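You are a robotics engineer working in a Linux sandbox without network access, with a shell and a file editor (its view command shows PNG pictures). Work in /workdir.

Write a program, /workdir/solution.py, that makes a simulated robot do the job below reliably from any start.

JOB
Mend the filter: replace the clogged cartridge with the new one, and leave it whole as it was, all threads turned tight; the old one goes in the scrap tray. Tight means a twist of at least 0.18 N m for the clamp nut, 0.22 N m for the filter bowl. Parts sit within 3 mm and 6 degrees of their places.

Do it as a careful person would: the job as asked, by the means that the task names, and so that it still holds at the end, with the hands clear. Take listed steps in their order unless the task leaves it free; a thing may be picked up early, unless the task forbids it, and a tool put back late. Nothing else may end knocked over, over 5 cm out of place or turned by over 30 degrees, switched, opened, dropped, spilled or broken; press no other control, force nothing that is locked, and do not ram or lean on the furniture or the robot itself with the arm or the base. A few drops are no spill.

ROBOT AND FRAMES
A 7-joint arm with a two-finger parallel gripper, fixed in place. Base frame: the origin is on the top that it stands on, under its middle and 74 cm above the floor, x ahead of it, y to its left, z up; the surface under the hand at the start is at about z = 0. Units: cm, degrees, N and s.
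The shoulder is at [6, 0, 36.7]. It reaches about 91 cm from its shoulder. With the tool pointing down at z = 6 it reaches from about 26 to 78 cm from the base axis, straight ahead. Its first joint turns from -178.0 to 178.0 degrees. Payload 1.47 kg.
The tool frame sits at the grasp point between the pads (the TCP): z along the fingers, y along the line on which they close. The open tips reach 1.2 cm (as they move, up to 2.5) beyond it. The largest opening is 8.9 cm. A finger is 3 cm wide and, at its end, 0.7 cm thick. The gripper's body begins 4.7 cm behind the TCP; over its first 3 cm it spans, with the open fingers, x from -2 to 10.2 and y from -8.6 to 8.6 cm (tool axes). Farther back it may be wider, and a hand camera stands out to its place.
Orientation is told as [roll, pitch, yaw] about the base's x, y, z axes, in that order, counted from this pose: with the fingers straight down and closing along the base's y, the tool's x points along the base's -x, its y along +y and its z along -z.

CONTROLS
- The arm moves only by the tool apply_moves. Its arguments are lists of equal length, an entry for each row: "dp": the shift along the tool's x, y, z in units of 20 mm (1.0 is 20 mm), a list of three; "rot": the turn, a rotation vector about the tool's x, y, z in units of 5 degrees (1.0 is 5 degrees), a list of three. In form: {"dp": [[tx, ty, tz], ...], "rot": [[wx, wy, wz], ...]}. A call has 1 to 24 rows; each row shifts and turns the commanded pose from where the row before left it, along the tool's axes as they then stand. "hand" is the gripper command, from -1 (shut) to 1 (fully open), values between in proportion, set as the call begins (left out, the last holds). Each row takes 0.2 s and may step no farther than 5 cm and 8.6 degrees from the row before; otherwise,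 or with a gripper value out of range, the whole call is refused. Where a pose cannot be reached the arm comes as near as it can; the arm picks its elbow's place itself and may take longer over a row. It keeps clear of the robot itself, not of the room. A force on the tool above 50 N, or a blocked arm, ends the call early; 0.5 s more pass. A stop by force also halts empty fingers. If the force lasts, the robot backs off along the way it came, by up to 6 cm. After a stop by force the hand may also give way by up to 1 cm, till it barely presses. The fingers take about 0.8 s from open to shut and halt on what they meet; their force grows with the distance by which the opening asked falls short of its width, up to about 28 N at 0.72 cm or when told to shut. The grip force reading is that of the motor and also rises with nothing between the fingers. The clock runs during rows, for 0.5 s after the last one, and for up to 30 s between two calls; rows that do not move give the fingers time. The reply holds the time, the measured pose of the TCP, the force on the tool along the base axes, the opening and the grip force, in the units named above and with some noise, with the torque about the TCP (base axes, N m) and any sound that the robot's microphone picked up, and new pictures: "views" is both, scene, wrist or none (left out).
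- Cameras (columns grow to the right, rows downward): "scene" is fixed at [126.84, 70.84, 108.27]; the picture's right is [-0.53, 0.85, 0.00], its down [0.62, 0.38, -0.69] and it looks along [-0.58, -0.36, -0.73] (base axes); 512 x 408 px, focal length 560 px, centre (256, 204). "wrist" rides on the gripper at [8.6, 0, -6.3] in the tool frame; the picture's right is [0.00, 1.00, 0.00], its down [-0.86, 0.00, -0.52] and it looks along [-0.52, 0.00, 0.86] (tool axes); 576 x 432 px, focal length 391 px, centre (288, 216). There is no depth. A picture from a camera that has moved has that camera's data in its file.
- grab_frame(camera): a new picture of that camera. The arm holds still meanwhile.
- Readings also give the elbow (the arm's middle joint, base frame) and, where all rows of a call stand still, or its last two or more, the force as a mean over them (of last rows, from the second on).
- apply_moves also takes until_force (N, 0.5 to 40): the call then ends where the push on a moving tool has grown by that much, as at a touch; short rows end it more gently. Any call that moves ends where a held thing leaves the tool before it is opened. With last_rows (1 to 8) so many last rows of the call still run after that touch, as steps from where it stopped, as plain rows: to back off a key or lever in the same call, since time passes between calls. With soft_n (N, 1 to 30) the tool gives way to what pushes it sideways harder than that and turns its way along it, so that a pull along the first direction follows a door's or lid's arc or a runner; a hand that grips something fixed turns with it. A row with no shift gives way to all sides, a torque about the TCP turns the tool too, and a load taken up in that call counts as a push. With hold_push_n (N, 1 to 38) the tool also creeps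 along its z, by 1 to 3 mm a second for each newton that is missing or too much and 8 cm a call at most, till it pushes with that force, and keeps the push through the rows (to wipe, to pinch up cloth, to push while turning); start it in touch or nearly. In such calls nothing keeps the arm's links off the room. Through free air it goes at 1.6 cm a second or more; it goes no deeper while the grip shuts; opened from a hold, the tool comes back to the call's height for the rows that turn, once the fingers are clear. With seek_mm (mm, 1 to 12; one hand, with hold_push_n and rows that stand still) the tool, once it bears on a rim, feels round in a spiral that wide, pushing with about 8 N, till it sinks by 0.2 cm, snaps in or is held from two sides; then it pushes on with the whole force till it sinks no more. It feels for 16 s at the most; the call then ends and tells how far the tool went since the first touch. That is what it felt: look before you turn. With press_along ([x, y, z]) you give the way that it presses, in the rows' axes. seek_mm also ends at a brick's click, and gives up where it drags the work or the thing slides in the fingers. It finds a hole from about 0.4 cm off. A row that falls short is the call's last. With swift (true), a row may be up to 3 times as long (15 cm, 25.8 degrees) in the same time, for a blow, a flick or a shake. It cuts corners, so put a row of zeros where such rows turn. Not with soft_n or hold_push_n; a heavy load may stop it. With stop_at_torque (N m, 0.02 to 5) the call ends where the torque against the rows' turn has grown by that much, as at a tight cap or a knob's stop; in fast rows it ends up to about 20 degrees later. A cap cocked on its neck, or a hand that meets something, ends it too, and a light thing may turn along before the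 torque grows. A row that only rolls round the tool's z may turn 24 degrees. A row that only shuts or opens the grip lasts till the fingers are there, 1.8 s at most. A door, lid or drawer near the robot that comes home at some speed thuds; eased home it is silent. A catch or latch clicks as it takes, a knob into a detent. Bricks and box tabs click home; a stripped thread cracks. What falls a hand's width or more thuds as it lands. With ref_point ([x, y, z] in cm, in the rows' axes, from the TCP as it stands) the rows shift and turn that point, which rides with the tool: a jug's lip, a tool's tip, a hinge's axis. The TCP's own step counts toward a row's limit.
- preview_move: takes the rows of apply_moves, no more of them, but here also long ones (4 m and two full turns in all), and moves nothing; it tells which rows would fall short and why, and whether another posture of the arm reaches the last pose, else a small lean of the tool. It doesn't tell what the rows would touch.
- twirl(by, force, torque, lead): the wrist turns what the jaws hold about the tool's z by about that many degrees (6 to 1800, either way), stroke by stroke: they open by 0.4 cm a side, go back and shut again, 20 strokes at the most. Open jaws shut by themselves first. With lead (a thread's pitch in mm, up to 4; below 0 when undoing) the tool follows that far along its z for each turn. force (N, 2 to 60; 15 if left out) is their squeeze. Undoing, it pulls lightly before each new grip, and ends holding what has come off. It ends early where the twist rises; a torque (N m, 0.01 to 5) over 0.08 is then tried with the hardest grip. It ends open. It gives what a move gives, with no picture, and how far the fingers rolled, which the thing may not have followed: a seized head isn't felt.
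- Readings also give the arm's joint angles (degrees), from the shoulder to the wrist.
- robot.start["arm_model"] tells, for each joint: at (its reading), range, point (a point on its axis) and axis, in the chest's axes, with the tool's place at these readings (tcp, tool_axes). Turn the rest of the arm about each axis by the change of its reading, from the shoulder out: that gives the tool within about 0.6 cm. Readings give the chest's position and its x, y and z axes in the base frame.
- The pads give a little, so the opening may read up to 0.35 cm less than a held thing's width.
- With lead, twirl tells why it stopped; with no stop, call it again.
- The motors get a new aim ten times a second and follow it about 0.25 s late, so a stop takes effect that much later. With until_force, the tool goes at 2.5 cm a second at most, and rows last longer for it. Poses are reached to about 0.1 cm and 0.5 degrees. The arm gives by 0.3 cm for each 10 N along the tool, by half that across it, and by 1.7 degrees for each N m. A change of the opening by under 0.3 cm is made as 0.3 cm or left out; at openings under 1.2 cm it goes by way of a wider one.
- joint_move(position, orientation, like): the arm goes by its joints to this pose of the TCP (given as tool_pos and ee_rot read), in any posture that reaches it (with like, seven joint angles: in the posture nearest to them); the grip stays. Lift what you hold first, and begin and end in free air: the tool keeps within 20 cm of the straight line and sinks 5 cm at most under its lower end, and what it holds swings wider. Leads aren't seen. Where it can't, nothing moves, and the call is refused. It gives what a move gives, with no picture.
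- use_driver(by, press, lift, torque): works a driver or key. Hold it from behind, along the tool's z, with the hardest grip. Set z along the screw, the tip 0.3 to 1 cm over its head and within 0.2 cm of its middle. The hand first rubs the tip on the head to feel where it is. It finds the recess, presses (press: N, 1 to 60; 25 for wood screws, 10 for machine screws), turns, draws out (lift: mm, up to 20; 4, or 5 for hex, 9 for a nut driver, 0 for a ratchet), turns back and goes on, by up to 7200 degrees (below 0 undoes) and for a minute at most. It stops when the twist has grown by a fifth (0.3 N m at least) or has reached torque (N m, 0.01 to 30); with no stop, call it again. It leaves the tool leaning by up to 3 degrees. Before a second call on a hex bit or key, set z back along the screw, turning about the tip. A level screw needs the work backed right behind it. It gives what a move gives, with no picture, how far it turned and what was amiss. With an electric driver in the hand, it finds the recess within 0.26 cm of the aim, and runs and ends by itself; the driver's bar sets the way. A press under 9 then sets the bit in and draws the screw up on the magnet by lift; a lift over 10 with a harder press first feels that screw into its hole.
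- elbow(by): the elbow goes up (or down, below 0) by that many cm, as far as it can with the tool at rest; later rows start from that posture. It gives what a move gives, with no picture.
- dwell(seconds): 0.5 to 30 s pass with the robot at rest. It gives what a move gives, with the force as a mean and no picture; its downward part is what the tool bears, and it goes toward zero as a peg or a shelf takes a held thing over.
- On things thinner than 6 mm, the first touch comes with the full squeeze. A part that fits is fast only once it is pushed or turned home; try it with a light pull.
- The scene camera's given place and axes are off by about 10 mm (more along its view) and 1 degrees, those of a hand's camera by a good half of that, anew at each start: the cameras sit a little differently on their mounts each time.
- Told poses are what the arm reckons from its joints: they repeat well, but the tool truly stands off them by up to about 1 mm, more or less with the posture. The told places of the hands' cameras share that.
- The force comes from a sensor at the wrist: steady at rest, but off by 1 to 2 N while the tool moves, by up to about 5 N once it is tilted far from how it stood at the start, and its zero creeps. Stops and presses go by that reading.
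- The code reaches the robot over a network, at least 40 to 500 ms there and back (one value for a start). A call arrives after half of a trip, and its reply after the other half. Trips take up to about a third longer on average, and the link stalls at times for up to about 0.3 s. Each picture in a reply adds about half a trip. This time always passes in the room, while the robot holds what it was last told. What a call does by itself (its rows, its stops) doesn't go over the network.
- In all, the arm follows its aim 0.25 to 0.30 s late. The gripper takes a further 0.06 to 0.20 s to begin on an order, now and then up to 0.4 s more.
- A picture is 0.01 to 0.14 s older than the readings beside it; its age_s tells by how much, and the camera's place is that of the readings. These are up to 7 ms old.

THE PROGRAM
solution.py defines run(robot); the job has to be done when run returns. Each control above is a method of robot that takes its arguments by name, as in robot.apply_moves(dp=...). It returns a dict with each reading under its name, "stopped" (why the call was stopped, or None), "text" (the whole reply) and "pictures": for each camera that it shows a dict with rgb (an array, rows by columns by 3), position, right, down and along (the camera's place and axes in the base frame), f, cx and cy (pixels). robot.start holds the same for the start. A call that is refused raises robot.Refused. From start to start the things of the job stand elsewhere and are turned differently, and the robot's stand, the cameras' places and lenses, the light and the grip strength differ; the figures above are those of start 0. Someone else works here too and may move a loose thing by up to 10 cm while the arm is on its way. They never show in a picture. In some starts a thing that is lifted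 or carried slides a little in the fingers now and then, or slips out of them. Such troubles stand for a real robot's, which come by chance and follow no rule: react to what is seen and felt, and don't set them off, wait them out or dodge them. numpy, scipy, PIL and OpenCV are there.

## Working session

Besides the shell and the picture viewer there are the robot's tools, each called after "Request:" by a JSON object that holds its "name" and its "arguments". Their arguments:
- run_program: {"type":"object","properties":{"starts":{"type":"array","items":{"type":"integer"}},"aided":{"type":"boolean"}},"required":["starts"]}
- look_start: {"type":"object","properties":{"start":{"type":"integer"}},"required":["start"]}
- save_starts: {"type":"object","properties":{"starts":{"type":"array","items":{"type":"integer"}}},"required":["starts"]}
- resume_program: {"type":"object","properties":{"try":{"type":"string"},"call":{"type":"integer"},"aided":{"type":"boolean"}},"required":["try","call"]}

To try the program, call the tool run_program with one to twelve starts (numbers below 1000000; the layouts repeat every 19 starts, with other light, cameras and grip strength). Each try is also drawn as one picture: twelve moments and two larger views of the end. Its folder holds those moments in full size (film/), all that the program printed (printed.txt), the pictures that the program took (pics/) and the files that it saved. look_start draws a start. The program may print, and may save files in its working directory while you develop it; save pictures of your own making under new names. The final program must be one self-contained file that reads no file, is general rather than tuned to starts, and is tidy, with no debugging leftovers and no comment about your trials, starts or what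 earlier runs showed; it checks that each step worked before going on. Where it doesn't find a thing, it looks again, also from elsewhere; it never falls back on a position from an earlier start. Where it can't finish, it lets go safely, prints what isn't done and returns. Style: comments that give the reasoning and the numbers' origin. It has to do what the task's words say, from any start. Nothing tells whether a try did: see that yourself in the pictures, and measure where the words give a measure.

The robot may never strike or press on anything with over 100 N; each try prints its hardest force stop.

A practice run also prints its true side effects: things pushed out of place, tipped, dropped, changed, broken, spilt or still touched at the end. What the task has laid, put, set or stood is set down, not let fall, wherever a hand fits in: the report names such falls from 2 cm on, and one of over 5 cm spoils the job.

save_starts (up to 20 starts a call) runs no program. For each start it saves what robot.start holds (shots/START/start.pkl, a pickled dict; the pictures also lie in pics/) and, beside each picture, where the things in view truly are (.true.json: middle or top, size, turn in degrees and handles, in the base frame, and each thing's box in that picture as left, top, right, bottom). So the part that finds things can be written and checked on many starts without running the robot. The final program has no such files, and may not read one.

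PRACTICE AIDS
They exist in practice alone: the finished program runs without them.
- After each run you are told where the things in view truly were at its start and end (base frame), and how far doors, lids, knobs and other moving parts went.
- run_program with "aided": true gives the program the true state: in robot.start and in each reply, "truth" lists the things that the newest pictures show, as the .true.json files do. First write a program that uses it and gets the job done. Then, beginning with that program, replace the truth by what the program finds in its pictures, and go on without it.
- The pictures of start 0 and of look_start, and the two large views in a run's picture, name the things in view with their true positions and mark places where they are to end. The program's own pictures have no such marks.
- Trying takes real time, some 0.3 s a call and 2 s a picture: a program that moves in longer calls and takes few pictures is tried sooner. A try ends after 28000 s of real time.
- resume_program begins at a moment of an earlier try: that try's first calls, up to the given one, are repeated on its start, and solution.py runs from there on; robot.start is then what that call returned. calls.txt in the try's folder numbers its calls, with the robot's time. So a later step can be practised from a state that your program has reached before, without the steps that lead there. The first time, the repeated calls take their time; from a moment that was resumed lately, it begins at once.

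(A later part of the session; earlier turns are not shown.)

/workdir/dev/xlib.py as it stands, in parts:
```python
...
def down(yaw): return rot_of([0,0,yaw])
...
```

View /tmp/m.png

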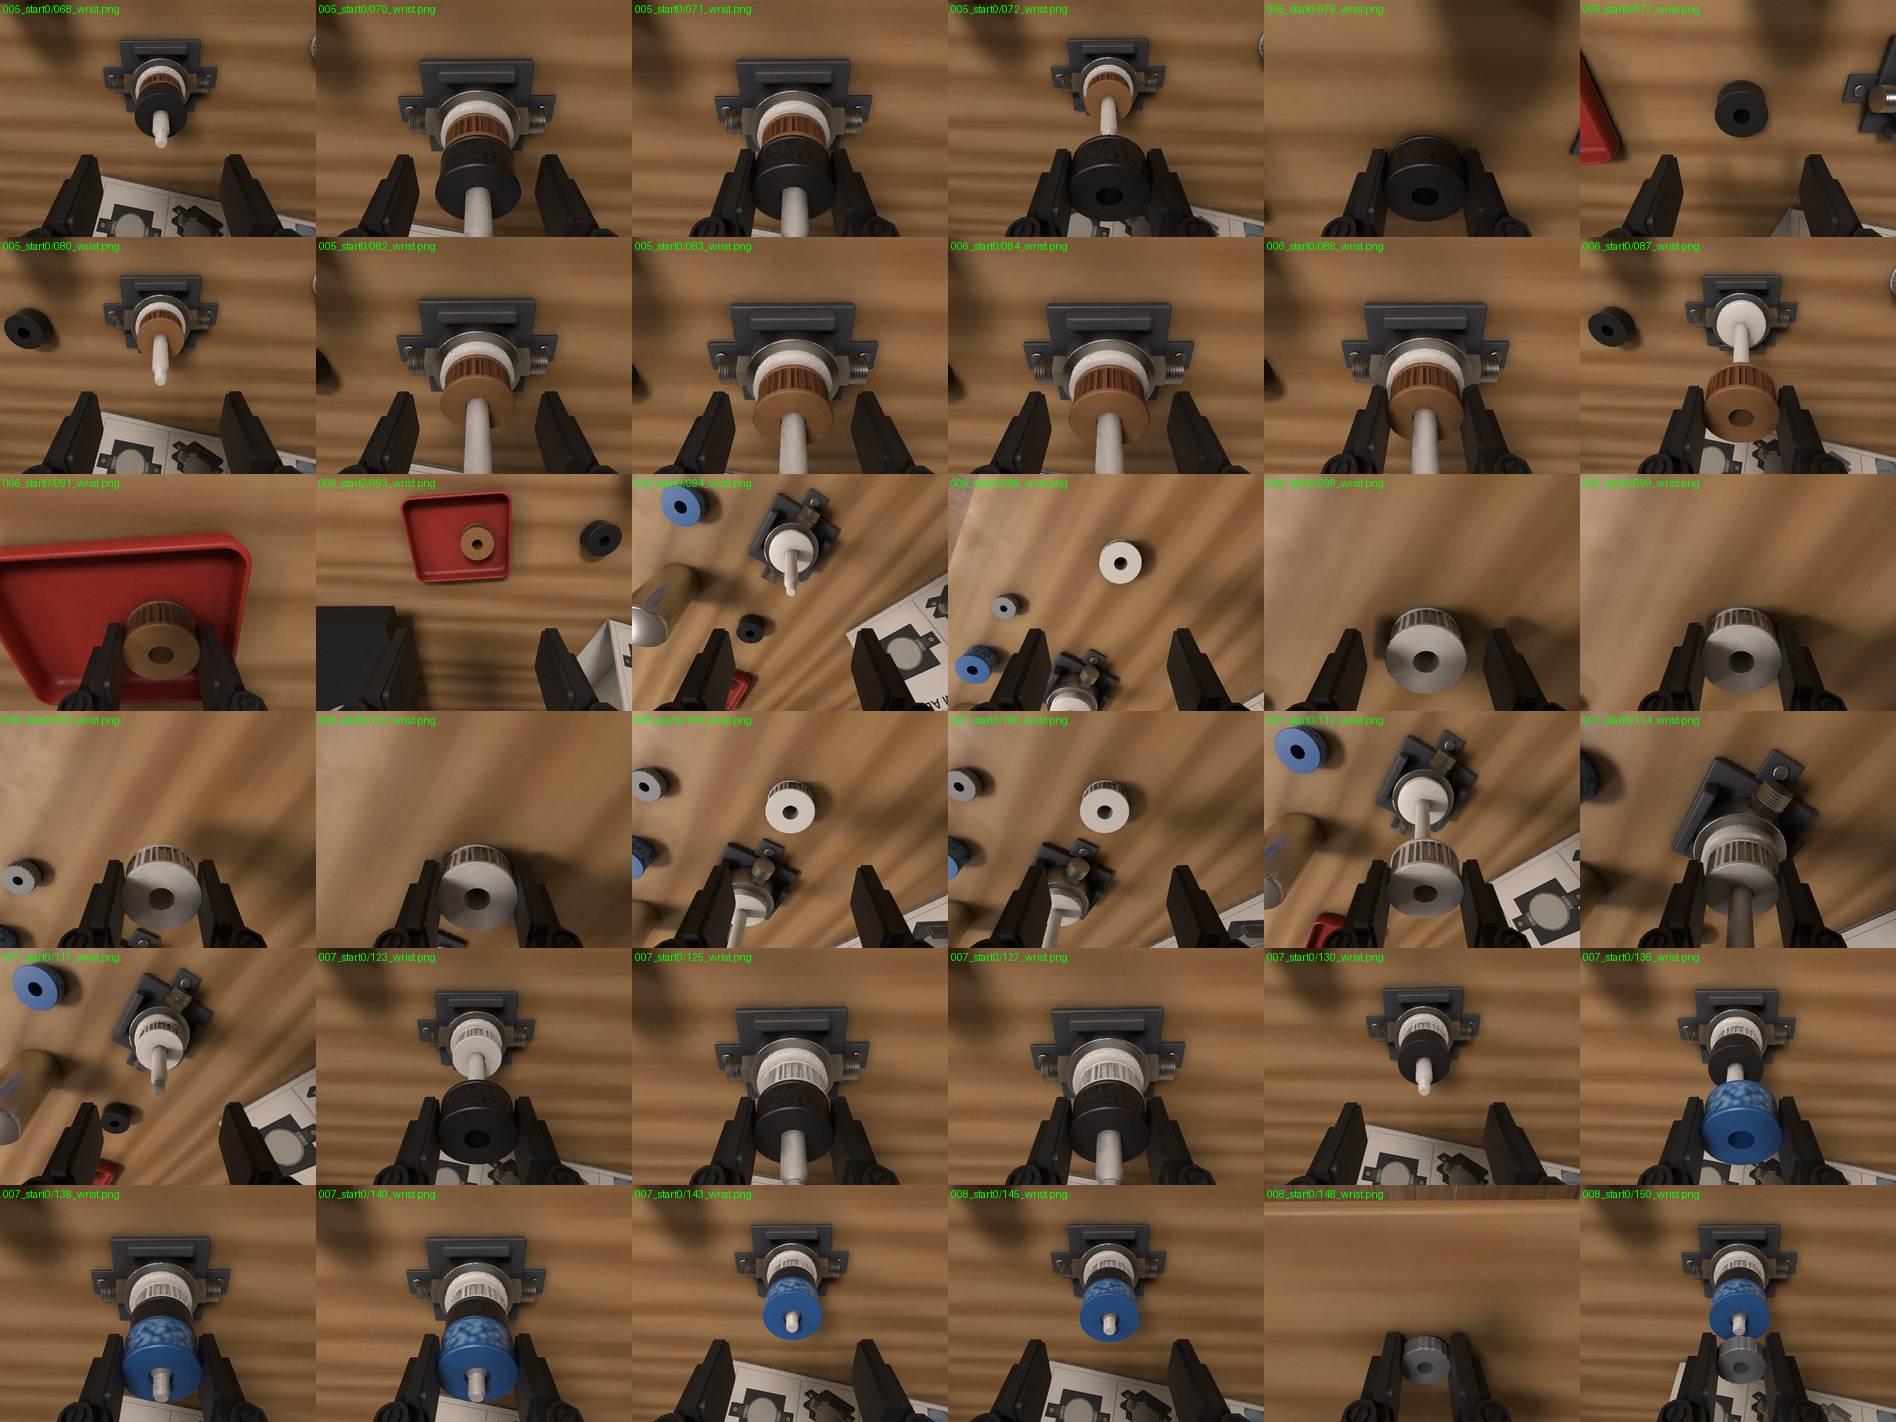

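```bash
cd /workdir && cat > dev/colstat.py <<'E'
import pickle,json,numpy as np,cv2,glob
def feat(rgb):
    L=np.log(cv2.GaussianBlur(rgb.astype(np.float32),(0,0),0.8)+8)
    return np.dstack([L.mean(2),L[...,0]-L[...,2],L[...,1]-(L[...,0]+L[...,2])/2])
def proj(c,P):
    d=np.array(P,float)-c['position'];z=d@c['along']
    return c['cx']+c['f']*(d@c['right'])/z,c['cy']+c['f']*(d@c['down'])/z
def samp(c,F,P):
    u,v=proj(c,P);ok=(u>0)&(v>0)&(u<F.shape[1]-1)&(v<F.shape[0]-1)
    return F[v[ok].astype(int),u[ok].astype(int)]
def ring(c,r,z,n=60):
    a=np.linspace(0,6.28,n);return np.c_[c[0]+r*np.cos(a),c[1]+r*np.sin(a),np.full(n,z)]
np.set_printoptions(precision=2,suppress=True,linewidth=200)
for i in range(19):
    s=pickle.load(open(f'shots/{i}/start.pkl','rb'));c=s['pictures']['scene'];F=feat(c['rgb'])
    T={t['name']:t for t in json.load(open(f'shots/{i}/pics/000_scene.true.json'))['things']}
    f=T['filter bowl']['centre']
    tb=samp(c,F,ring(f,12,0));m=np.median(tb,0)
    top=np.median(samp(c,F,ring(f,1,13.3)),0)
    base=np.percentile(samp(c,F,ring(f,4,1))[:,0],25)
    print(i,m,np.percentile(tb[:,1],[25,75]),'top',top-m,'base',round(base-m[0],2))
for d in sorted(glob.glob('runs/015_*')):
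    log=pickle.load(open(d+'/log.pkl','rb'));f=[t for t in log[0]['truth'] if t['name']=='filter bowl'][0]['centre']
    print(d,[np.median(samp(o['pictures']['wrist'],feat(o['pictures']['wrist']['rgb']),ring(f,9,0)),0) for o in log[1:6]])
E
python dev/colstat.py; python - <<'E'
import pickle
log=pickle.load(open('/workdir/runs/015_start1/log.pkl','rb'))
o=log[2]; print({k:v for k,v in o.items() if k not in('pictures','truth','text')}); print({k:v for k,v in o['pictures']['wrist'].items() if k!='rgb'}); print(log[0]['arm_model'])
E
```

```text
0 [4.82 0.62 0.05] [0.59 0.65] top [-0.23 -0.41 -0.05] base -0.77
1 [4.84 0.6  0.08] [0.57 0.64] top [-0.22 -0.36 -0.06] base -0.51
2 [4.75 0.52 0.06] [0.49 0.55] top [-0.45 -0.33 -0.04] base -1.16
3 [4.69 0.62 0.07] [0.6  0.66] top [-0.33 -0.36 -0.05] base -0.96
4 [4.96 0.55 0.06] [0.52 0.6 ] top [-0.16 -0.33 -0.05] base -0.64
5 [4.64 0.48 0.07] [0.45 0.53] top [-0.03 -0.37 -0.05] base -0.79
6 [4.74 0.63 0.07] [0.6  0.66] top [-0.28 -0.39 -0.06] base -0.99
7 [4.8  0.62 0.06] [0.58 0.67] top [-0.12 -0.39 -0.05] base -0.63
8 [4.87 0.54 0.07] [0.51 0.59] top [-0.08 -0.07 -0.02] base -0.73
9 [4.68 0.65 0.06] [0.62 0.71] top [-0.19 -0.42 -0.05] base -0.97
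10 [4.57 0.64 0.04] [0.61 0.68] top [-0.19 -0.24 -0.03] base -0.79
11 [4.75 0.57 0.07] [0.55 0.61] top [-0.24 -0.43 -0.06] base -0.83
12 [4.55 0.65 0.06] [0.61 0.72] top [-0.32 -0.34 -0.04] base -0.72
13 [4.58 0.51 0.06] [0.47 0.57] top [-0.13 -0.42 -0.05] base -0.71
14 [4.63 0.62 0.07] [0.6  0.66] top [-0.25 -0.37 -0.04] base -0.84
15 [4.62 0.61 0.08] [0.57 0.68] top [-0.14 -0.36 -0.04] base -0.8
16 [4.82 0.66 0.07] [0.62 0.68] top [-0.09 -0.4  -0.06] base -0.66
17 [4.56 0.69 0.04] [0.66 0.73] top [-0.07 -0.46 -0.05] base -0.6
18 [4.57 0.6  0.06] [0.58 0.64] top [-0.1  -0.37 -0.05] base -0.72
runs/015_start1 [array([4.85, 0.58, 0.06], dtype=float32), array([4.85, 0.62, 0.07], dtype=float32), array([4.76, 0.62, 0.06], dtype=float32), array([4.9 , 0.53, 0.04], dtype=float32), array([4.94, 0.52, 0.05], dtype=float32)]
runs/015_start11 [array([4.68, 0.65, 0.05], dtype=float32), array([4.8 , 0.59, 0.04], dtype=float32), array([4.91, 0.54, 0.03], dtype=float32), array([4.88, 0.62, 0.05], dtype=float32), array([4.72, 0.67, 0.05], dtype=float32)]
runs/015_start12 [array([4.79, 0.59, 0.04], dtype=float32), array([4.75, 0.62, 0.04], dtype=float32), array([4.76, 0.61, 0.04], dtype=float32), array([4.94, 0.55, 0.03], dtype=float32), array([4.89, 0.53, 0.03], dtype=float32)]
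runs/015_start14 [array([4.51, 0.66, 0.07], dtype=float32), array([4.54, 0.62, 0.06], dtype=float32), array([4.7 , 0.58, 0.05], dtype=float32), array([4.52, 0.66, 0.07], dtype=float32), array([4.54, 0.67, 0.07], dtype=float32)]
runs/015_start15 [array([4.6 , 0.53, 0.06], dtype=float32), array([4.57, 0.58, 0.07], dtype=float32), array([4.44, 0.58, 0.07], dtype=float32), array([4.68, 0.51, 0.05], dtype=float32), array([4.75, 0.49, 0.05], dtype=float32)]
runs/015_start17 [array([4.64, 0.59, 0.04], dtype=float32), array([4.61, 0.62, 0.04], dtype=float32), array([4.73, 0.59, 0.04], dtype=float32), array([4.74, 0.52, 0.02], dtype=float32), array([4.71, 0.52, 0.02], dtype=float32)]
runs/015_start2 [array([4.64, 0.65, 0.05], dtype=float32), array([4.75, 0.62, 0.04], dtype=float32), array([4.7 , 0.56, 0.02], dtype=float32), array([4.69, 0.6 , 0.04], dtype=float32), array([4.65, 0.64, 0.05], dtype=float32)]
runs/015_start3 [array([4.74, 0.42, 0.1 ], dtype=float32), array([4.69, 0.44, 0.1 ], dtype=float32), array([4.68, 0.43, 0.1 ], dtype=float32), array([4.83, 0.37, 0.08], dtype=float32), array([4.75, 0.35, 0.08], dtype=float32)]
runs/015_start4 [array([4.78, 0.57, 0.04], dtype=float32), array([4.6 , 0.59, 0.05], dtype=float32), array([4.79, 0.58, 0.04], dtype=float32), array([4.79, 0.49, 0.03], dtype=float32), array([4.78, 0.5 , 0.03], dtype=float32)]
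runs/015_start5 [array([4.6 , 0.54, 0.05], dtype=float32), array([4.58, 0.56, 0.06], dtype=float32), array([4.61, 0.55, 0.05], dtype=float32), array([4.7 , 0.5 , 0.04], dtype=float32), array([4.79, 0.48, 0.04], dtype=float32)]
runs/015_start6 [array([4.73, 0.64, 0.07], dtype=float32), array([4.68, 0.67, 0.08], dtype=float32), array([4.75, 0.63, 0.07], dtype=float32), array([4.84, 0.58, 0.05], dtype=float32), array([4.81, 0.57, 0.05], dtype=float32)]
runs/015_start7 [array([4.84, 0.6 , 0.04], dtype=float32), array([4.77, 0.65, 0.05], dtype=float32), array([4.76, 0.66, 0.05], dtype=float32), array([4.9 , 0.59, 0.03], dtype=float32), array([5.02, 0.53, 0.03], dtype=float32)]
{'stopped': None, 'time': 8.9, 'tool_pos': [29.52, -45.02, 36.09], 'ee_rot': [0.2, 0.0, -177.5], 'contact_force': [0.0, 0.0, 0.0], 'mean force': [0.03, -0.08, -0.02], 'wrist_torque': [0.0, 0.0, 0.0], 'gripper_width': 8.89, 'grasp_force': 0.2, 'joint angles': [-54.5, 6.0, -8.4, 104.3, 0.9, 69.6, -65.6], 'elbow': [10.21, -7.22, 65.3], "joints allow a turn about the tool's z of": [240.0, -110.0], 'chest position': [-0.0, -0.02, 36.69], 'chest axes': [[1.0, 0.0, 0.0], [0.0, 1.0, 0.0], [0.0, 0.0, 1.0]]}
{'position': array([ 38.16, -44.63,  42.42]), 'right': array([ 0.0434, -0.9991,  0.0034]), 'down': array([-0.8555, -0.0354,  0.5165]), 'along': array([-0.5159, -0.0254, -0.8562]), 'f': 390.8, 'cx': 288.0, 'cy': 216.0, 'age_s': 0.016}
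{'at': [-41.63, -20.97, 19.52, 129.34, 7.28, 70.68, 154.28], 'range': [[-175.0, 175.0], [-116.0, 118.0], [-175.0, 175.0], [-3.0, 181.0], [-175.0, 175.0], [-95.0, 178.0], [-175.0, 175.0]], 'point': [[6.0, 0.0, 0.0], [6.0, 0.0, 0.0], [-1.84, 6.97, 27.36], [2.78, 5.21, 29.13], [34.61, -9.04, 25.05], [34.61, -9.04, 25.05], [41.46, -12.34, 15.35]], 'axis': [[0.0, 0.0, 1.0], [0.6643, 0.7474, 0.0], [-0.2675, 0.2378, 0.9337], [0.3929, 0.9118, -0.1196], [0.8501, -0.4097, -0.3309], [0.4342, 0.9008, -0.0001], [-0.0002, 0.0, -1.0]], 'slides': [False, False, False, False, False, False, False], 'tcp': [41.46, -12.34, 0.37], 'tool_axes': [[-1.0, 0.0001, 0.0002], [0.0001, 1.0, 0.0], [-0.0002, 0.0, -1.0]]}
```

```bash
cd /workdir && cat > dev/z1.py <<'E'
import pickle,numpy as np,cv2,glob
def proj(c,P):
    d=np.array(P,float)-c['position'];z=d@c['along']
    return c['cx']+c['f']*(d@c['right'])/z,c['cy']+c['f']*(d@c['down'])/z
rows=[]
for d in ['015_start3','015_start5','015_start7','015_start14']:
    log=pickle.load(open('runs/'+d+'/log.pkl','rb'));f=[t for t in log[0]['truth'] if t['name']=='filter bowl'][0]['centre']
    row=[]
    for o in [log[k] for k in (1,4,6,7,8,9)]:
        c=o['pictures']['wrist'];g=np.linspace(-5,5,300);X,Y=np.meshgrid(g,-g)
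        u,v=proj(c,np.dstack([X+f[0],Y+f[1],X*0+13.15]))
        row.append(cv2.remap(c['rgb'],u.astype('f4'),v.astype('f4'),cv2.INTER_CUBIC))
    rows.append(np.hstack(row))
cv2.imwrite('/tmp/m.png',np.vstack(rows)[...,::-1])
E
python dev/z1.py
```

```text
(no output)
```

View /tmp/m.png

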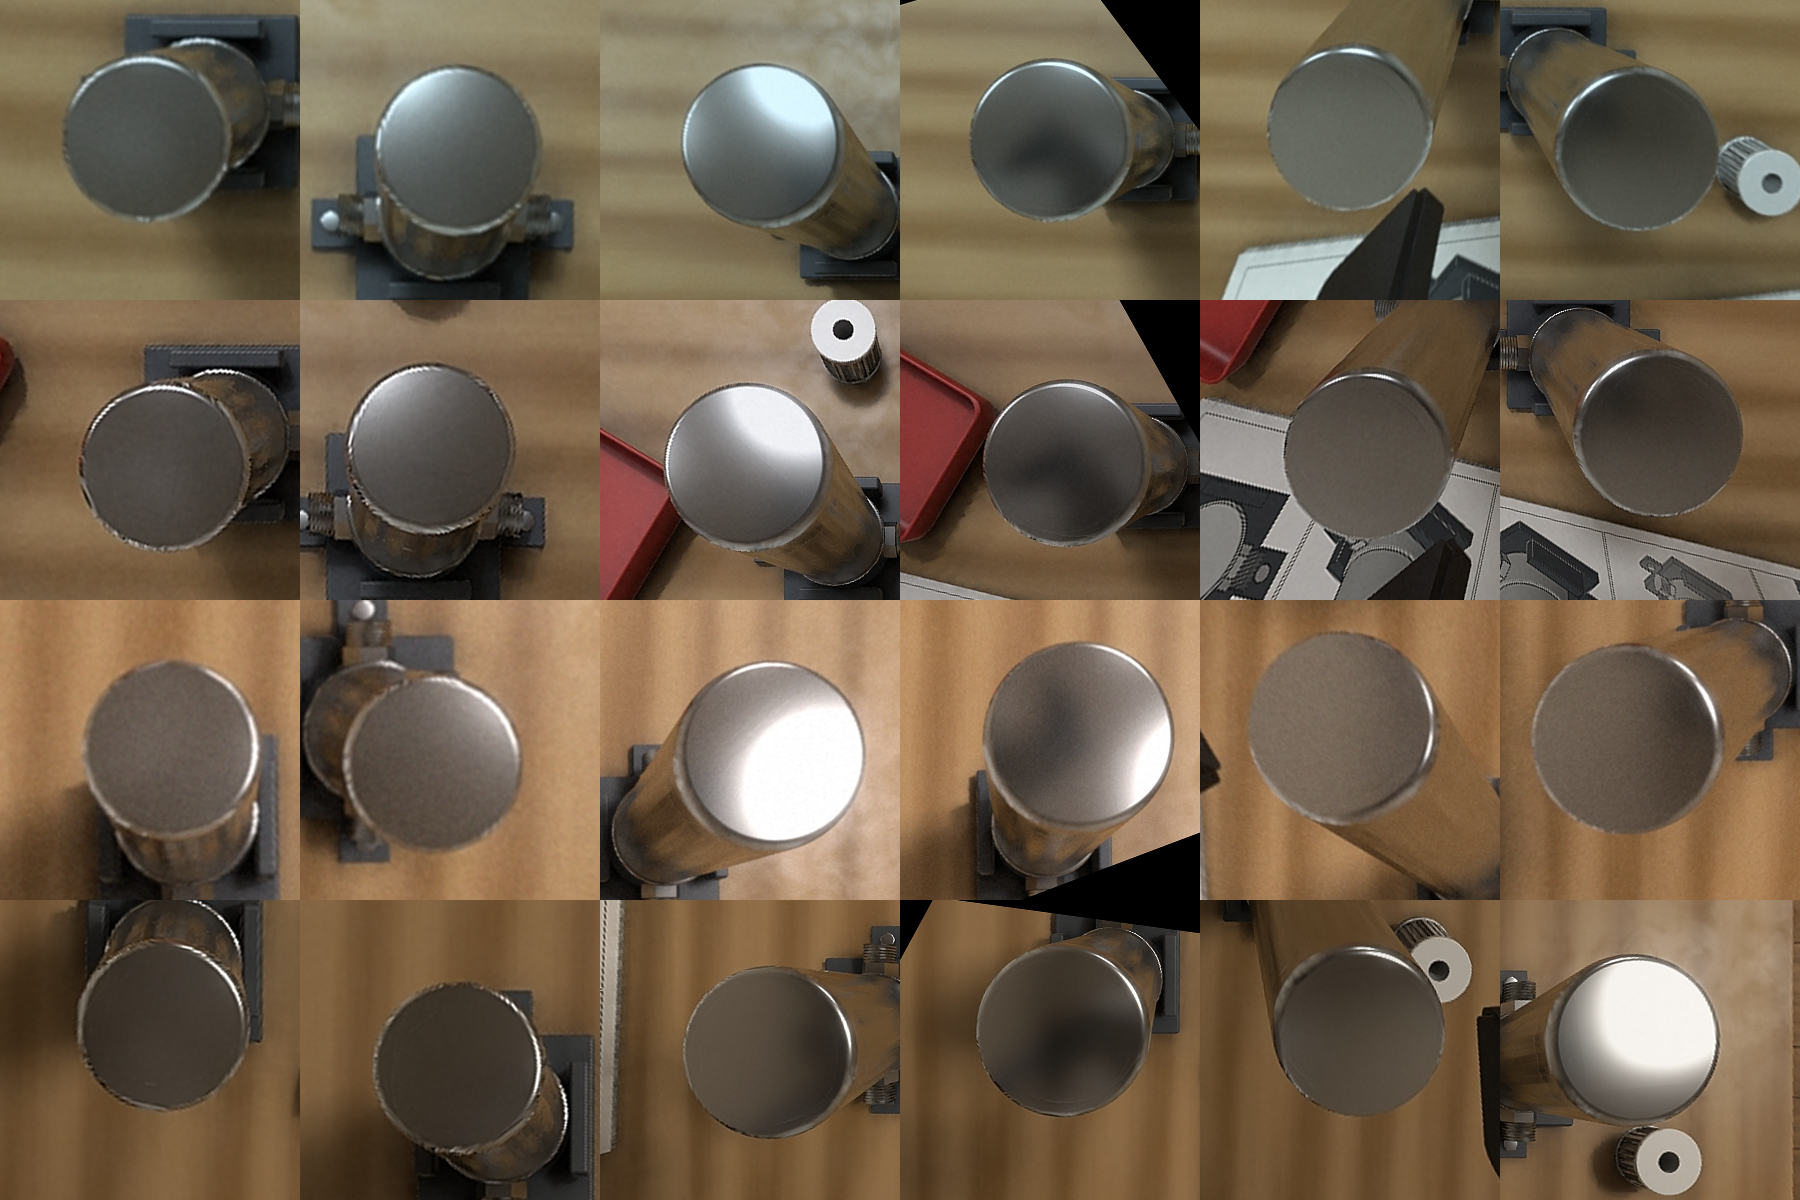

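```bash
mkdir -p /workdir/src && cd /workdir && cat > src/a_head.py <<'E'
"""Mend the shower filter: swap the clogged cartridge for the new one.

The filter is a stack of cartridges on an upright rod, held by a clamp nut and covered by a
screw-on bowl. The robot takes it apart from the top, parks the sound parts on bare table, lays
the clogged cartridge in the scrap tray and builds the stack up again on the new one.

Units: cm, degrees and N, in the base frame unless said otherwise; the table top is z = 0.
"""
from dataclasses import dataclass

import cv2
import numpy as np
from scipy import ndimage
from scipy.optimize import least_squares
from scipy.spatial.transform import Rotation

UP = np.array([0.0, 0.0, 1.0])


@dataclass(frozen=True)
class Part:
    """A round part of the filter, by its measured size."""
    name: str
    colour: str
    radius: float
    height: float
    hole: float = 0.0       # radius of the bore
    fillet: float = 0.0     # radius of the rounded top edge


BOWL = Part("filter bowl", "steel", 2.9, 9.9, fillet=0.35)
NUT = Part("clamp nut", "grey", 1.38, 1.4, hole=0.4)
MINERAL = Part("mineral cartridge", "blue", 2.1, 2.3, hole=0.65)
CARBON = Part("carbon cartridge", "black", 2.1, 2.3, hole=0.65)
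CLOGGED = Part("clogged cartridge", "brown", 2.1, 2.3, hole=0.65)
NEW = Part("new cartridge", "white", 2.1, 2.3, hole=0.65)

BOWL_TOP = 13.3


def unit(v):
    return v / np.linalg.norm(v, axis=-1, keepdims=True)


def turn(vector):
    """The matrix of a rotation vector in degrees."""
    return Rotation.from_rotvec(vector, degrees=True).as_matrix()


def ring(radius, z=0.0, n=24):
    a = np.arange(n) * 2 * np.pi / n
    return np.column_stack([radius * np.cos(a), radius * np.sin(a), np.full(n, z)])


def grid(centre, half, step):
    """A square of points (x, y) round a centre, rows along y."""
    g = np.arange(-half, half + step / 2, step)
    return np.stack(np.meshgrid(g + centre[0], g + centre[1]), axis=-1)


def at_height(xy, z):
    xy = np.asarray(xy, float)[..., :2]
    return np.concatenate([xy, np.full(xy.shape[:-1] + (1,), float(z))], axis=-1)


def tool_axes(rpy):
    """The tool's axes as columns; at zero angles its x points along -x and its z down."""
    return Rotation.from_euler("xyz", rpy, degrees=True).as_matrix() @ np.diag([-1.0, 1.0, -1.0])

E
cat > src/b_view.py <<'E'

# ---------------------------------------------------------------------------------------------
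# Pictures
# ---------------------------------------------------------------------------------------------

class Mount:
    """The wrist camera's seat on the tool: the told one, and a correction that is learnt."""

    def __init__(self, reply):
        picture, axes = reply["pictures"]["wrist"], tool_axes(reply["ee_rot"])
        self.place = axes.T @ (picture["position"] - np.array(reply["tool_pos"]))
        told = np.column_stack([picture[k] for k in ("right", "down", "along")])
        self.axes = Rotation.from_matrix(axes.T @ told).as_matrix()
        self.fix = np.zeros(6)      # shift in cm, then turn in degrees, in the tool's axes

    def pose(self, tool, axes):
        return tool + axes @ (self.place + self.fix[:3]), axes @ turn(self.fix[3:]) @ self.axes


class View:
    """One picture with its camera. Colours are kept as logarithms (lightness, red over blue,
    green over both), so that shade changes the first alone and a colour cast is an offset."""

    def __init__(self, reply, camera, mount=None):
        picture = reply["pictures"][camera]
        self.f, self.centre = picture["f"], np.array([picture["cx"], picture["cy"]]) - 0.5
        self.tool, self.tool_axes = np.array(reply["tool_pos"], float), tool_axes(reply["ee_rot"])
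        self.mount = mount
        if mount:
            self.seat()
        else:
            self.eye = np.array(picture["position"], float)
            self.axes = np.column_stack([picture[k] for k in ("right", "down", "along")])
        log = np.log(cv2.GaussianBlur(np.asarray(picture["rgb"], np.float32), (0, 0), 0.8) + 8)
        red, green, blue = log[..., 0], log[..., 1], log[..., 2]
        self.colour = np.dstack([log.mean(axis=2), red - blue, green - (red + blue) / 2])
        self.clear = np.ones(red.shape, np.float32)
        if mount:
            self.mask_fingers(reply["gripper_width"])

    def seat(self):
        self.eye, self.axes = self.mount.pose(self.tool, self.tool_axes)

    def mask_fingers(self, opening):
        """Blank out the fingers, as a little more than their 3 cm width and 2.5 cm reach."""
        for side in (-1, 1):
            corners = [(x, side * (opening / 2 + y), z) for x in (-1.8, 1.8)
                       for y, z in ((-0.25, 2.4), (1.2, 2.4), (-0.25, -3.5), (4.0, -3.5))]
            pixels = self.project(self.tool + np.array(corners) @ self.tool_axes.T)
            cv2.fillConvexPoly(self.clear, cv2.convexHull(pixels.astype(np.int32)), 0.0)

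    def project(self, points):
        local = (points - self.eye) @ self.axes
        return self.centre + self.f * local[..., :2] / np.maximum(local[..., 2:], 1e-3)

    def on_plane(self, pixels, z):
        flat = (np.asarray(pixels, float) - self.centre) / self.f
        rays = at_height(flat, 1.0) @ self.axes.T
        return self.eye + rays * (z - self.eye[2]) / np.minimum(rays[..., 2:], -1e-3)

    def read(self, image, pixels):
        """An image's values at any array of pixels; nan outside the frame."""
        flat = np.clip(pixels.reshape(-1, 2), -9, 9999).astype(np.float32)
        count = len(flat)
        flat = np.resize(flat, (-(-count // 1024), 1024, 2))
        out = cv2.remap(image, flat, None, cv2.INTER_LINEAR, borderValue=(np.nan,) * 3)
        return out.reshape((-1,) + image.shape[2:])[:count].reshape(pixels.shape[:-1] + image.shape[2:])

    def sees(self, points):
        return self.read(self.clear, self.project(points)) > 0.5

    def colour_at(self, points):
        return self.read(self.colour, self.project(points))


# ---------------------------------------------------------------------------------------------
# Fitting a part's outline to the edges in a picture
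# ---------------------------------------------------------------------------------------------

# Edges count by lightness and hue. Hue weighs more: shadows and wood grain hardly change it.
EDGE_WEIGHTS = np.array([1.0, 1.5, 2.0], np.float32)


def outline(part, top, axis, eye, n=48, sides=True):
    """Points and tangents of a part's edges as seen from the eye, with a weight for each (0 where
    it is hidden). `top` is the middle of the top face and `axis` points out of that face."""
    first = unit(np.cross(axis, [0.6, 0.8, 0.0] if abs(axis[2]) > 0.7 else UP))
    plane = np.array([first, np.cross(axis, first)])
    out = ring(1.0, n=n)[:, :2] @ plane
    along = np.cross(axis, out)
    to_eye = eye - top
    facing = out @ to_eye > part.radius
    top_seen = to_eye @ axis > 0
    rim = top + part.radius * out
    weight = np.where(facing | top_seen, 1.0, 0.0)
    if part.fillet:
        # A rounded edge is seen where the sight line grazes it; on the near side, where there is
        # only a gleam somewhere on the rounding, its middle stands in and counts less.
        core = top + (part.radius - part.fillet) * out - part.fillet * axis
        sight = eye - core
        slope = np.arctan2(-np.sum(sight * out, axis=1), sight @ axis)
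        slope = np.where(slope > 0, slope, np.minimum(-2 * slope, np.pi / 4))[:, None]
        rim = core + part.fillet * (np.cos(slope) * out + np.sin(slope) * axis)
        weight = weight * np.where(facing, 0.3, 1.0)
    points, tangents, weights = [rim], [along], [weight]
    if part.hole:
        face = top if top_seen else top - part.height * axis
        points.append(face + part.hole * out[::2])
        tangents.append(along[::2])
        weights.append(np.ones(n // 2))
    if sides:
        foot = top - part.height * axis
        points.append(foot + part.radius * out)
        tangents.append(along)
        weights.append(np.where(facing | ((eye - foot) @ axis < 0), 0.5, 0.0))
        flat = plane @ to_eye
        spread = np.arccos(min(1.0, part.radius / max(np.linalg.norm(flat), 1e-6)))
        steps = np.linspace(0.1, 0.9, max(3, int(n * part.height / part.radius / 9)))[:, None]
        for sign in (-1, 1):
            angle = np.arctan2(flat[1], flat[0]) + sign * spread
            graze = np.array([np.cos(angle), np.sin(angle)]) @ plane
            points.append(top + part.radius * graze - steps * part.height * axis)
            tangents.append(np.tile(axis, (len(steps), 1)))
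            weights.append(np.full(len(steps), 0.5 if spread > 0.3 else 0.0))
    return np.vstack(points), np.vstack(tangents), np.concatenate(weights)


def across(view, points, tangents):
    """The points' pixels and the picture's unit normals to the tangents there."""
    pixels = view.project(points)
    step = view.project(points + 0.01 * tangents) - pixels + 1e-9
    return pixels, unit(step[..., ::-1] * [1, -1])


def find_edges(view, points, tangents, reach):
    """Search up to `reach` pixels across an outline: the edges' pixels, normals and firmness."""
    pixels, normals = across(view, points, tangents)
    offsets = np.arange(-reach - 1, reach + 1.01, 0.5)
    line = view.read(view.colour, pixels[:, None] + offsets[:, None] * normals[:, None])
    change = np.nan_to_num(np.linalg.norm((line[:, 3:] - line[:, :-3]) * EDGE_WEIGHTS, axis=2))
    offsets = offsets[:-3] + 0.75
    peak = (change[:, 1:-1] >= change[:, :-2]) & (change[:, 1:-1] > change[:, 2:])
    # Of two edges the nearer is preferred, unless the other is much the stronger.
    merit = peak * np.sqrt(change[:, 1:-1]) * np.exp(-0.7 * (offsets[1:-1] / reach) ** 2)
    rows, best = np.arange(len(points)), merit.argmax(axis=1) + 1
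    before, here, after = (change[rows, best + k] for k in (-1, 0, 1))
    shift = 0.25 * (after - before) / np.maximum(2 * here - before - after, 1e-6)
    shift = offsets[best] + np.clip(shift, -0.25, 0.25)
    firm = np.clip((here - 0.03) / 0.07, 0, 1) * peak.any(axis=1)    # grain stays under 0.03
    return pixels + shift[:, None] * normals, normals, firm


def fit_outlines(sightings, start, spread, reaches, masked=True):
    """Fit numbers to the edges in one or more pictures. `sightings(numbers)` lists (view, outline)
    pairs; `spread` is how far each number may be expected to lie from `start`. Gives the numbers
    and, for each picture, the share of the outline that lies on an edge."""
    start, spread = np.asarray(start, float), np.asarray(spread, float)
    numbers = start

    def measure(reach):
        found = []
        for view, (points, tangents, weights) in sightings(numbers):
            seen = view.sees(points) if masked else np.isfinite(view.colour_at(points)[:, 0])
            found.append((*find_edges(view, points, tangents, reach), weights * seen))
        return found

    def gaps(values):
        return [np.sum((view.project(shape[0]) - pixels) * normals, axis=1)
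                for (view, shape), (pixels, normals, _, _) in zip(sightings(values), edges)]

    for reach in reaches:
        edges = measure(reach)
        trust = np.concatenate([firm * weights for _, _, firm, weights in edges])
        for _ in range(2):      # reweighting, so that stray edges lose their pull
            gap = np.concatenate(gaps(numbers))
            pull = np.sqrt(trust / (1 + (gap / (0.35 * reach)) ** 2))
            numbers = least_squares(
                lambda v: np.concatenate([pull * np.concatenate(gaps(v)), (v - start) / spread]),
                numbers, method="lm", max_nfev=3 * (len(start) + 1), x_scale=spread).x
    edges = measure(2.5)
    shares = [np.sum(weights * firm * (np.abs(gap) < 1.5)) / max(weights.sum(), 12.0)
              for gap, (_, _, firm, weights) in zip(gaps(numbers), edges)]
    return numbers, shares


def edge_map(view, part, z, centre, half, sides=True):
    """How well an upright part with its top at z fits at each point of a grid (0 to 1)."""
    middle = at_height(centre, z)
    per_pixel = np.linalg.norm(view.eye - middle) / view.f
    step = max(1.5 * per_pixel, half / 45)
    places = at_height(grid(centre, half, step), z)
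    points, tangents, weights = outline(part, middle, UP, view.eye, n=28, sides=sides)
    points, tangents, weights = points[weights > 0], tangents[weights > 0], weights[weights > 0]
    blur = 0.45 * step / per_pixel
    soft = cv2.GaussianBlur(view.colour, (0, 0), blur) * EDGE_WEIGHTS
    pixels, normals = across(view, places[..., None, :] + (points - middle), tangents)

    def change(direction):
        span = (1 + blur) * direction
        return np.linalg.norm(view.read(soft, pixels + span) - view.read(soft, pixels - span), axis=-1)

    # An edge counts only as far as it runs along the outline.
    strength = np.nan_to_num(np.maximum(change(normals) - change(normals[..., ::-1] * [1, -1]), 0))
    seen = (view.read(view.clear, pixels) > 0.5) * weights
    score = np.sum(seen * strength / (strength + 0.1), axis=-1)
    return places, score / np.maximum(seen.sum(axis=-1), 0.7 * weights.sum())


def peaks(score, count, apart):
    """Indices of the highest local maxima of a map, at least `apart` cells from each other."""
    best = np.argwhere((score == ndimage.maximum_filter(score, 2 * apart + 1)) & (score > 0))
    return [tuple(i) for i in sorted(best, key=lambda i: -score[tuple(i)])[:count]]


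def fit_upright(view, part, top, sides=True, reaches=(4, 2.5, 2)):
    """Refine the place of an upright part whose top is at a known height."""
    xy, (share,) = fit_outlines(
        lambda v: [(view, outline(part, at_height(v, top[2]), UP, view.eye, sides=sides))],
        top[:2], (2, 2), reaches)
    return at_height(xy, top[2]), share

E
cat > dev/t_cal.py <<'E'
import sys,pickle,glob,time
exec(open('src/a_head.py').read()+open('src/b_view.py').read())
np.set_printoptions(precision=2,suppress=True,linewidth=200)
import dataclasses
fil=float(sys.argv[1]) if len(sys.argv)>1 else .35
rad=float(sys.argv[2]) if len(sys.argv)>2 else 2.9
BOWL=dataclasses.replace(BOWL,fillet=fil,radius=rad)
for d in sorted(glob.glob('runs/015_*')):
    log=pickle.load(open(d+'/log.pkl','rb'));T={t['name']:t for o in log for t in o['truth']}
    f=np.array(T['filter bowl']['centre'][:2]);t0=time.time()
    m=Mount(log[0]);V=[View(o,'wrist',m) for o in log[1:]]
    tops=[];sh=[]
    for v in V:
        pl,sc=edge_map(v,BOWL,BOWL_TOP,f+[1,1],4,sides=False)
        c=[fit_upright(v,BOWL,pl[i],sides=False) for i in peaks(sc,3,3)]
        t,s=max(c,key=lambda a:a[1]);tops.append(t);sh.append(s)
    pix=[v.project(t) for v,t in zip(V,tops)]
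    def setm(x):
        m.fix=x[:6]
        for v in V:v.seat()
    sp=np.array([.5,.5,.5,.6,.6,.6,5,5]);x0=np.r_[np.zeros(6),np.mean(tops,0)[:2]]
    def res(x):
        setm(x);return np.r_[np.concatenate([v.project(at_height(x[6:],BOWL_TOP))-p for v,p in zip(V,pix)]),(x-x0)/sp]
    r=least_squares(res,x0);x=r.x;e0=x[6:]-f;rms=np.sqrt(np.mean(r.fun[:-8]**2))
    def sight(y):
        setm(y+0);return [(v,outline(BOWL,at_height(y[6:],BOWL_TOP),UP,v.eye,sides=False)) for v in V]
    x,shs=fit_outlines(sight,x,sp,(3,2,2));setm(x)
    c=np.array(T['new cartridge']['centre'][:2]);E=[]
    for v in V:
        if v.sees(at_height(c,2.3)+ring(2.5)).all():
            t,s=fit_upright(v,NEW,at_height(c,2.3));E.append(t[:2]-c)
    print(d[9:],'fix',x[:6],'e0',e0,'rms %.2f'%rms,'e',x[6:]-f,'share %.2f %.2f'%(min(sh),min(shs)),'cart',*E,'%.1fs'%(time.time()-t0))
E
python dev/t_cal.py
```

```text
start1 fix [-0.    0.2   0.95 -0.35 -0.25  0.39] e0 [-0.02  0.02] rms 0.90 e [-0.04 -0.  ] share 0.62 0.67 cart [-0.14 -0.22] [ 0.11 -0.26] 1.6s
start11 fix [-0.6   0.25  0.09 -0.3  -0.14 -0.41] e0 [-0.05  0.1 ] rms 0.32 e [-0.04  0.11] share 0.78 0.58 cart [-0.1   0.07] [-0.04  0.  ] [-0.04  0.05] [-0.1   0.14] [-0.11  0.08] 1.2s
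start12 fix [ 0.05 -0.4  -0.25 -0.26 -0.11  0.09] e0 [ 0.01 -0.11] rms 0.37 e [-0.   -0.08] share 0.60 0.81 cart [ 0.03 -0.15] [ 0.15 -0.15] [ 0.03 -0.07] [ 0.12 -0.09] 1.3s
start14 fix [-0.44 -0.37  0.17 -0.06 -0.49 -0.13] e0 [-0.05  0.06] rms 0.42 e [-0.03  0.05] share 0.83 0.79 cart [-0.03  0.07] [0.02 0.06] [0.1  0.14] [-0.05  0.09] [0.   0.09] 1.2s
start15 fix [-0.55 -0.09 -0.27 -0.05  0.5   0.35] e0 [-0.07 -0.01] rms 0.60 e [-0.05 -0.02] share 0.69 0.63 cart [0.05 0.09] [-0.    0.04] [0.03 0.04] [ 0.01 -0.02] 1.3s
start17 fix [ 0.3  -0.03 -0.16 -0.12  0.33  0.3 ] e0 [-0.08 -0.02] rms 0.33 e [-0.07 -0.01] share 0.69 0.71 cart [-0.12  0.03] [-0.08 -0.06] [-0.04 -0.05] [-0.1   0.03] [-0.12  0.07] [-0.05 -0.01] 1.4s
start2 fix [ 0.3  -0.05 -0.41 -0.02  0.05 -0.01] e0 [0.03 0.04] rms 0.42 e [0.04 0.05] share 0.52 0.63 cart 1.2s
start3 fix [ 0.01  0.26 -0.57  0.38  0.06 -0.5 ] e0 [ 0.08 -0.05] rms 1.20 e [ 0.05 -0.05] share 0.44 0.79 cart [0.03 0.13] [0.1  0.14] [0.1  0.13] 1.2s
start4 fix [-0.6  -0.22 -0.18 -0.14  0.1  -0.11] e0 [ 0.03 -0.03] rms 0.34 e [ 0.03 -0.03] share 0.65 0.85 cart [-0.04  0.1 ] [-0.03  0.05] [0.08 0.08] [0.05 0.06] 1.2s
start5 fix [-0.11 -0.28 -0.25  0.78  0.15  0.36] e0 [ 0.03 -0.03] rms 0.42 e [ 0.04 -0.02] share 0.61 0.88 cart [0.1  0.08] [0.08 0.11] 1.6s
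start6 fix [ 1.09 -0.27 -0.9   0.59  0.07 -0.56] e0 [-0.06 -0.21] rms 2.06 e [-0.06 -0.12] share 0.42 0.47 cart [0.   0.16] [0.03 0.14] [0.04 0.16] [0.04 0.12] 1.3s
start7 fix [-0.33  0.68  1.45  0.12 -0.66 -0.25] e0 [ 0.06 -0.01] rms 1.60 e [-0.01 -0.  ] share 0.47 0.23 cart [0.32 0.47] 1.2s
```

```bash
cd /workdir && cat > dev/viz.py <<'E'
def draw(rgb,view,shapes,size=260,zoom=None,label=''):
    S=4;im=cv2.resize(np.ascontiguousarray(rgb),None,fx=S,fy=S,interpolation=cv2.INTER_CUBIC);allp=[]
    for (P,T,W),col in shapes:
        px=view.project(P[W>0]);allp.append(px)
        for p in px: cv2.circle(im,tuple(((p+0.5)*S).astype(int).tolist()),2 if np.ptp(px[:,0])<90 else 3,col,-1)
    a=np.vstack(allp);c=(a.min(0)+a.max(0))/2*S;h=int(max(np.ptp(a,axis=0))*S*0.7) if zoom is None else zoom*S
    crop=cv2.getRectSubPix(im,(2*h,2*h),tuple(c.tolist()));crop=cv2.resize(crop,(size,size),interpolation=cv2.INTER_AREA)
    cv2.putText(crop,label,(2,12),0,0.4,(0,255,0),1);return crop
def sheet(tiles,cols,out='/tmp/m.png'):
    tiles=list(tiles)
    while len(tiles)%cols: tiles.append(tiles[0]*0)
    cv2.imwrite(out,np.vstack([np.hstack(tiles[i:i+cols]) for i in range(0,len(tiles),cols)])[...,::-1])
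E
cat > dev/t_cal2.py <<'E'
import sys,pickle,glob,time
exec(open('src/a_head.py').read()+open('src/b_view.py').read()+open('dev/viz.py').read())
tiles=[]
for d in ['runs/015_start%d'%k for k in (1,3,6,7)]:
    log=pickle.load(open(d+'/log.pkl','rb'));T={t['name']:t for o in log for t in o['truth']}
    f=np.array(T['filter bowl']['centre'][:2])
    m=Mount(log[0]);V=[View(o,'wrist',m) for o in log[1:]]
    for v,o in zip(V,log[1:]):
        pl,sc=edge_map(v,BOWL,BOWL_TOP,f+[1,1],4,sides=False)
        c=[fit_upright(v,BOWL,pl[i],sides=False) for i in peaks(sc,3,3)]
        t,s=max(c,key=lambda a:a[1])
        tiles.append(draw(o['pictures']['wrist']['rgb'],v,[(outline(BOWL,t,UP,v.eye,sides=False),(0,255,0))],210,label='%.2f %.2f'%(s,sc.max())))
sheet(tiles,9)
E
python dev/t_cal2.py
```

```text
(no output)
```

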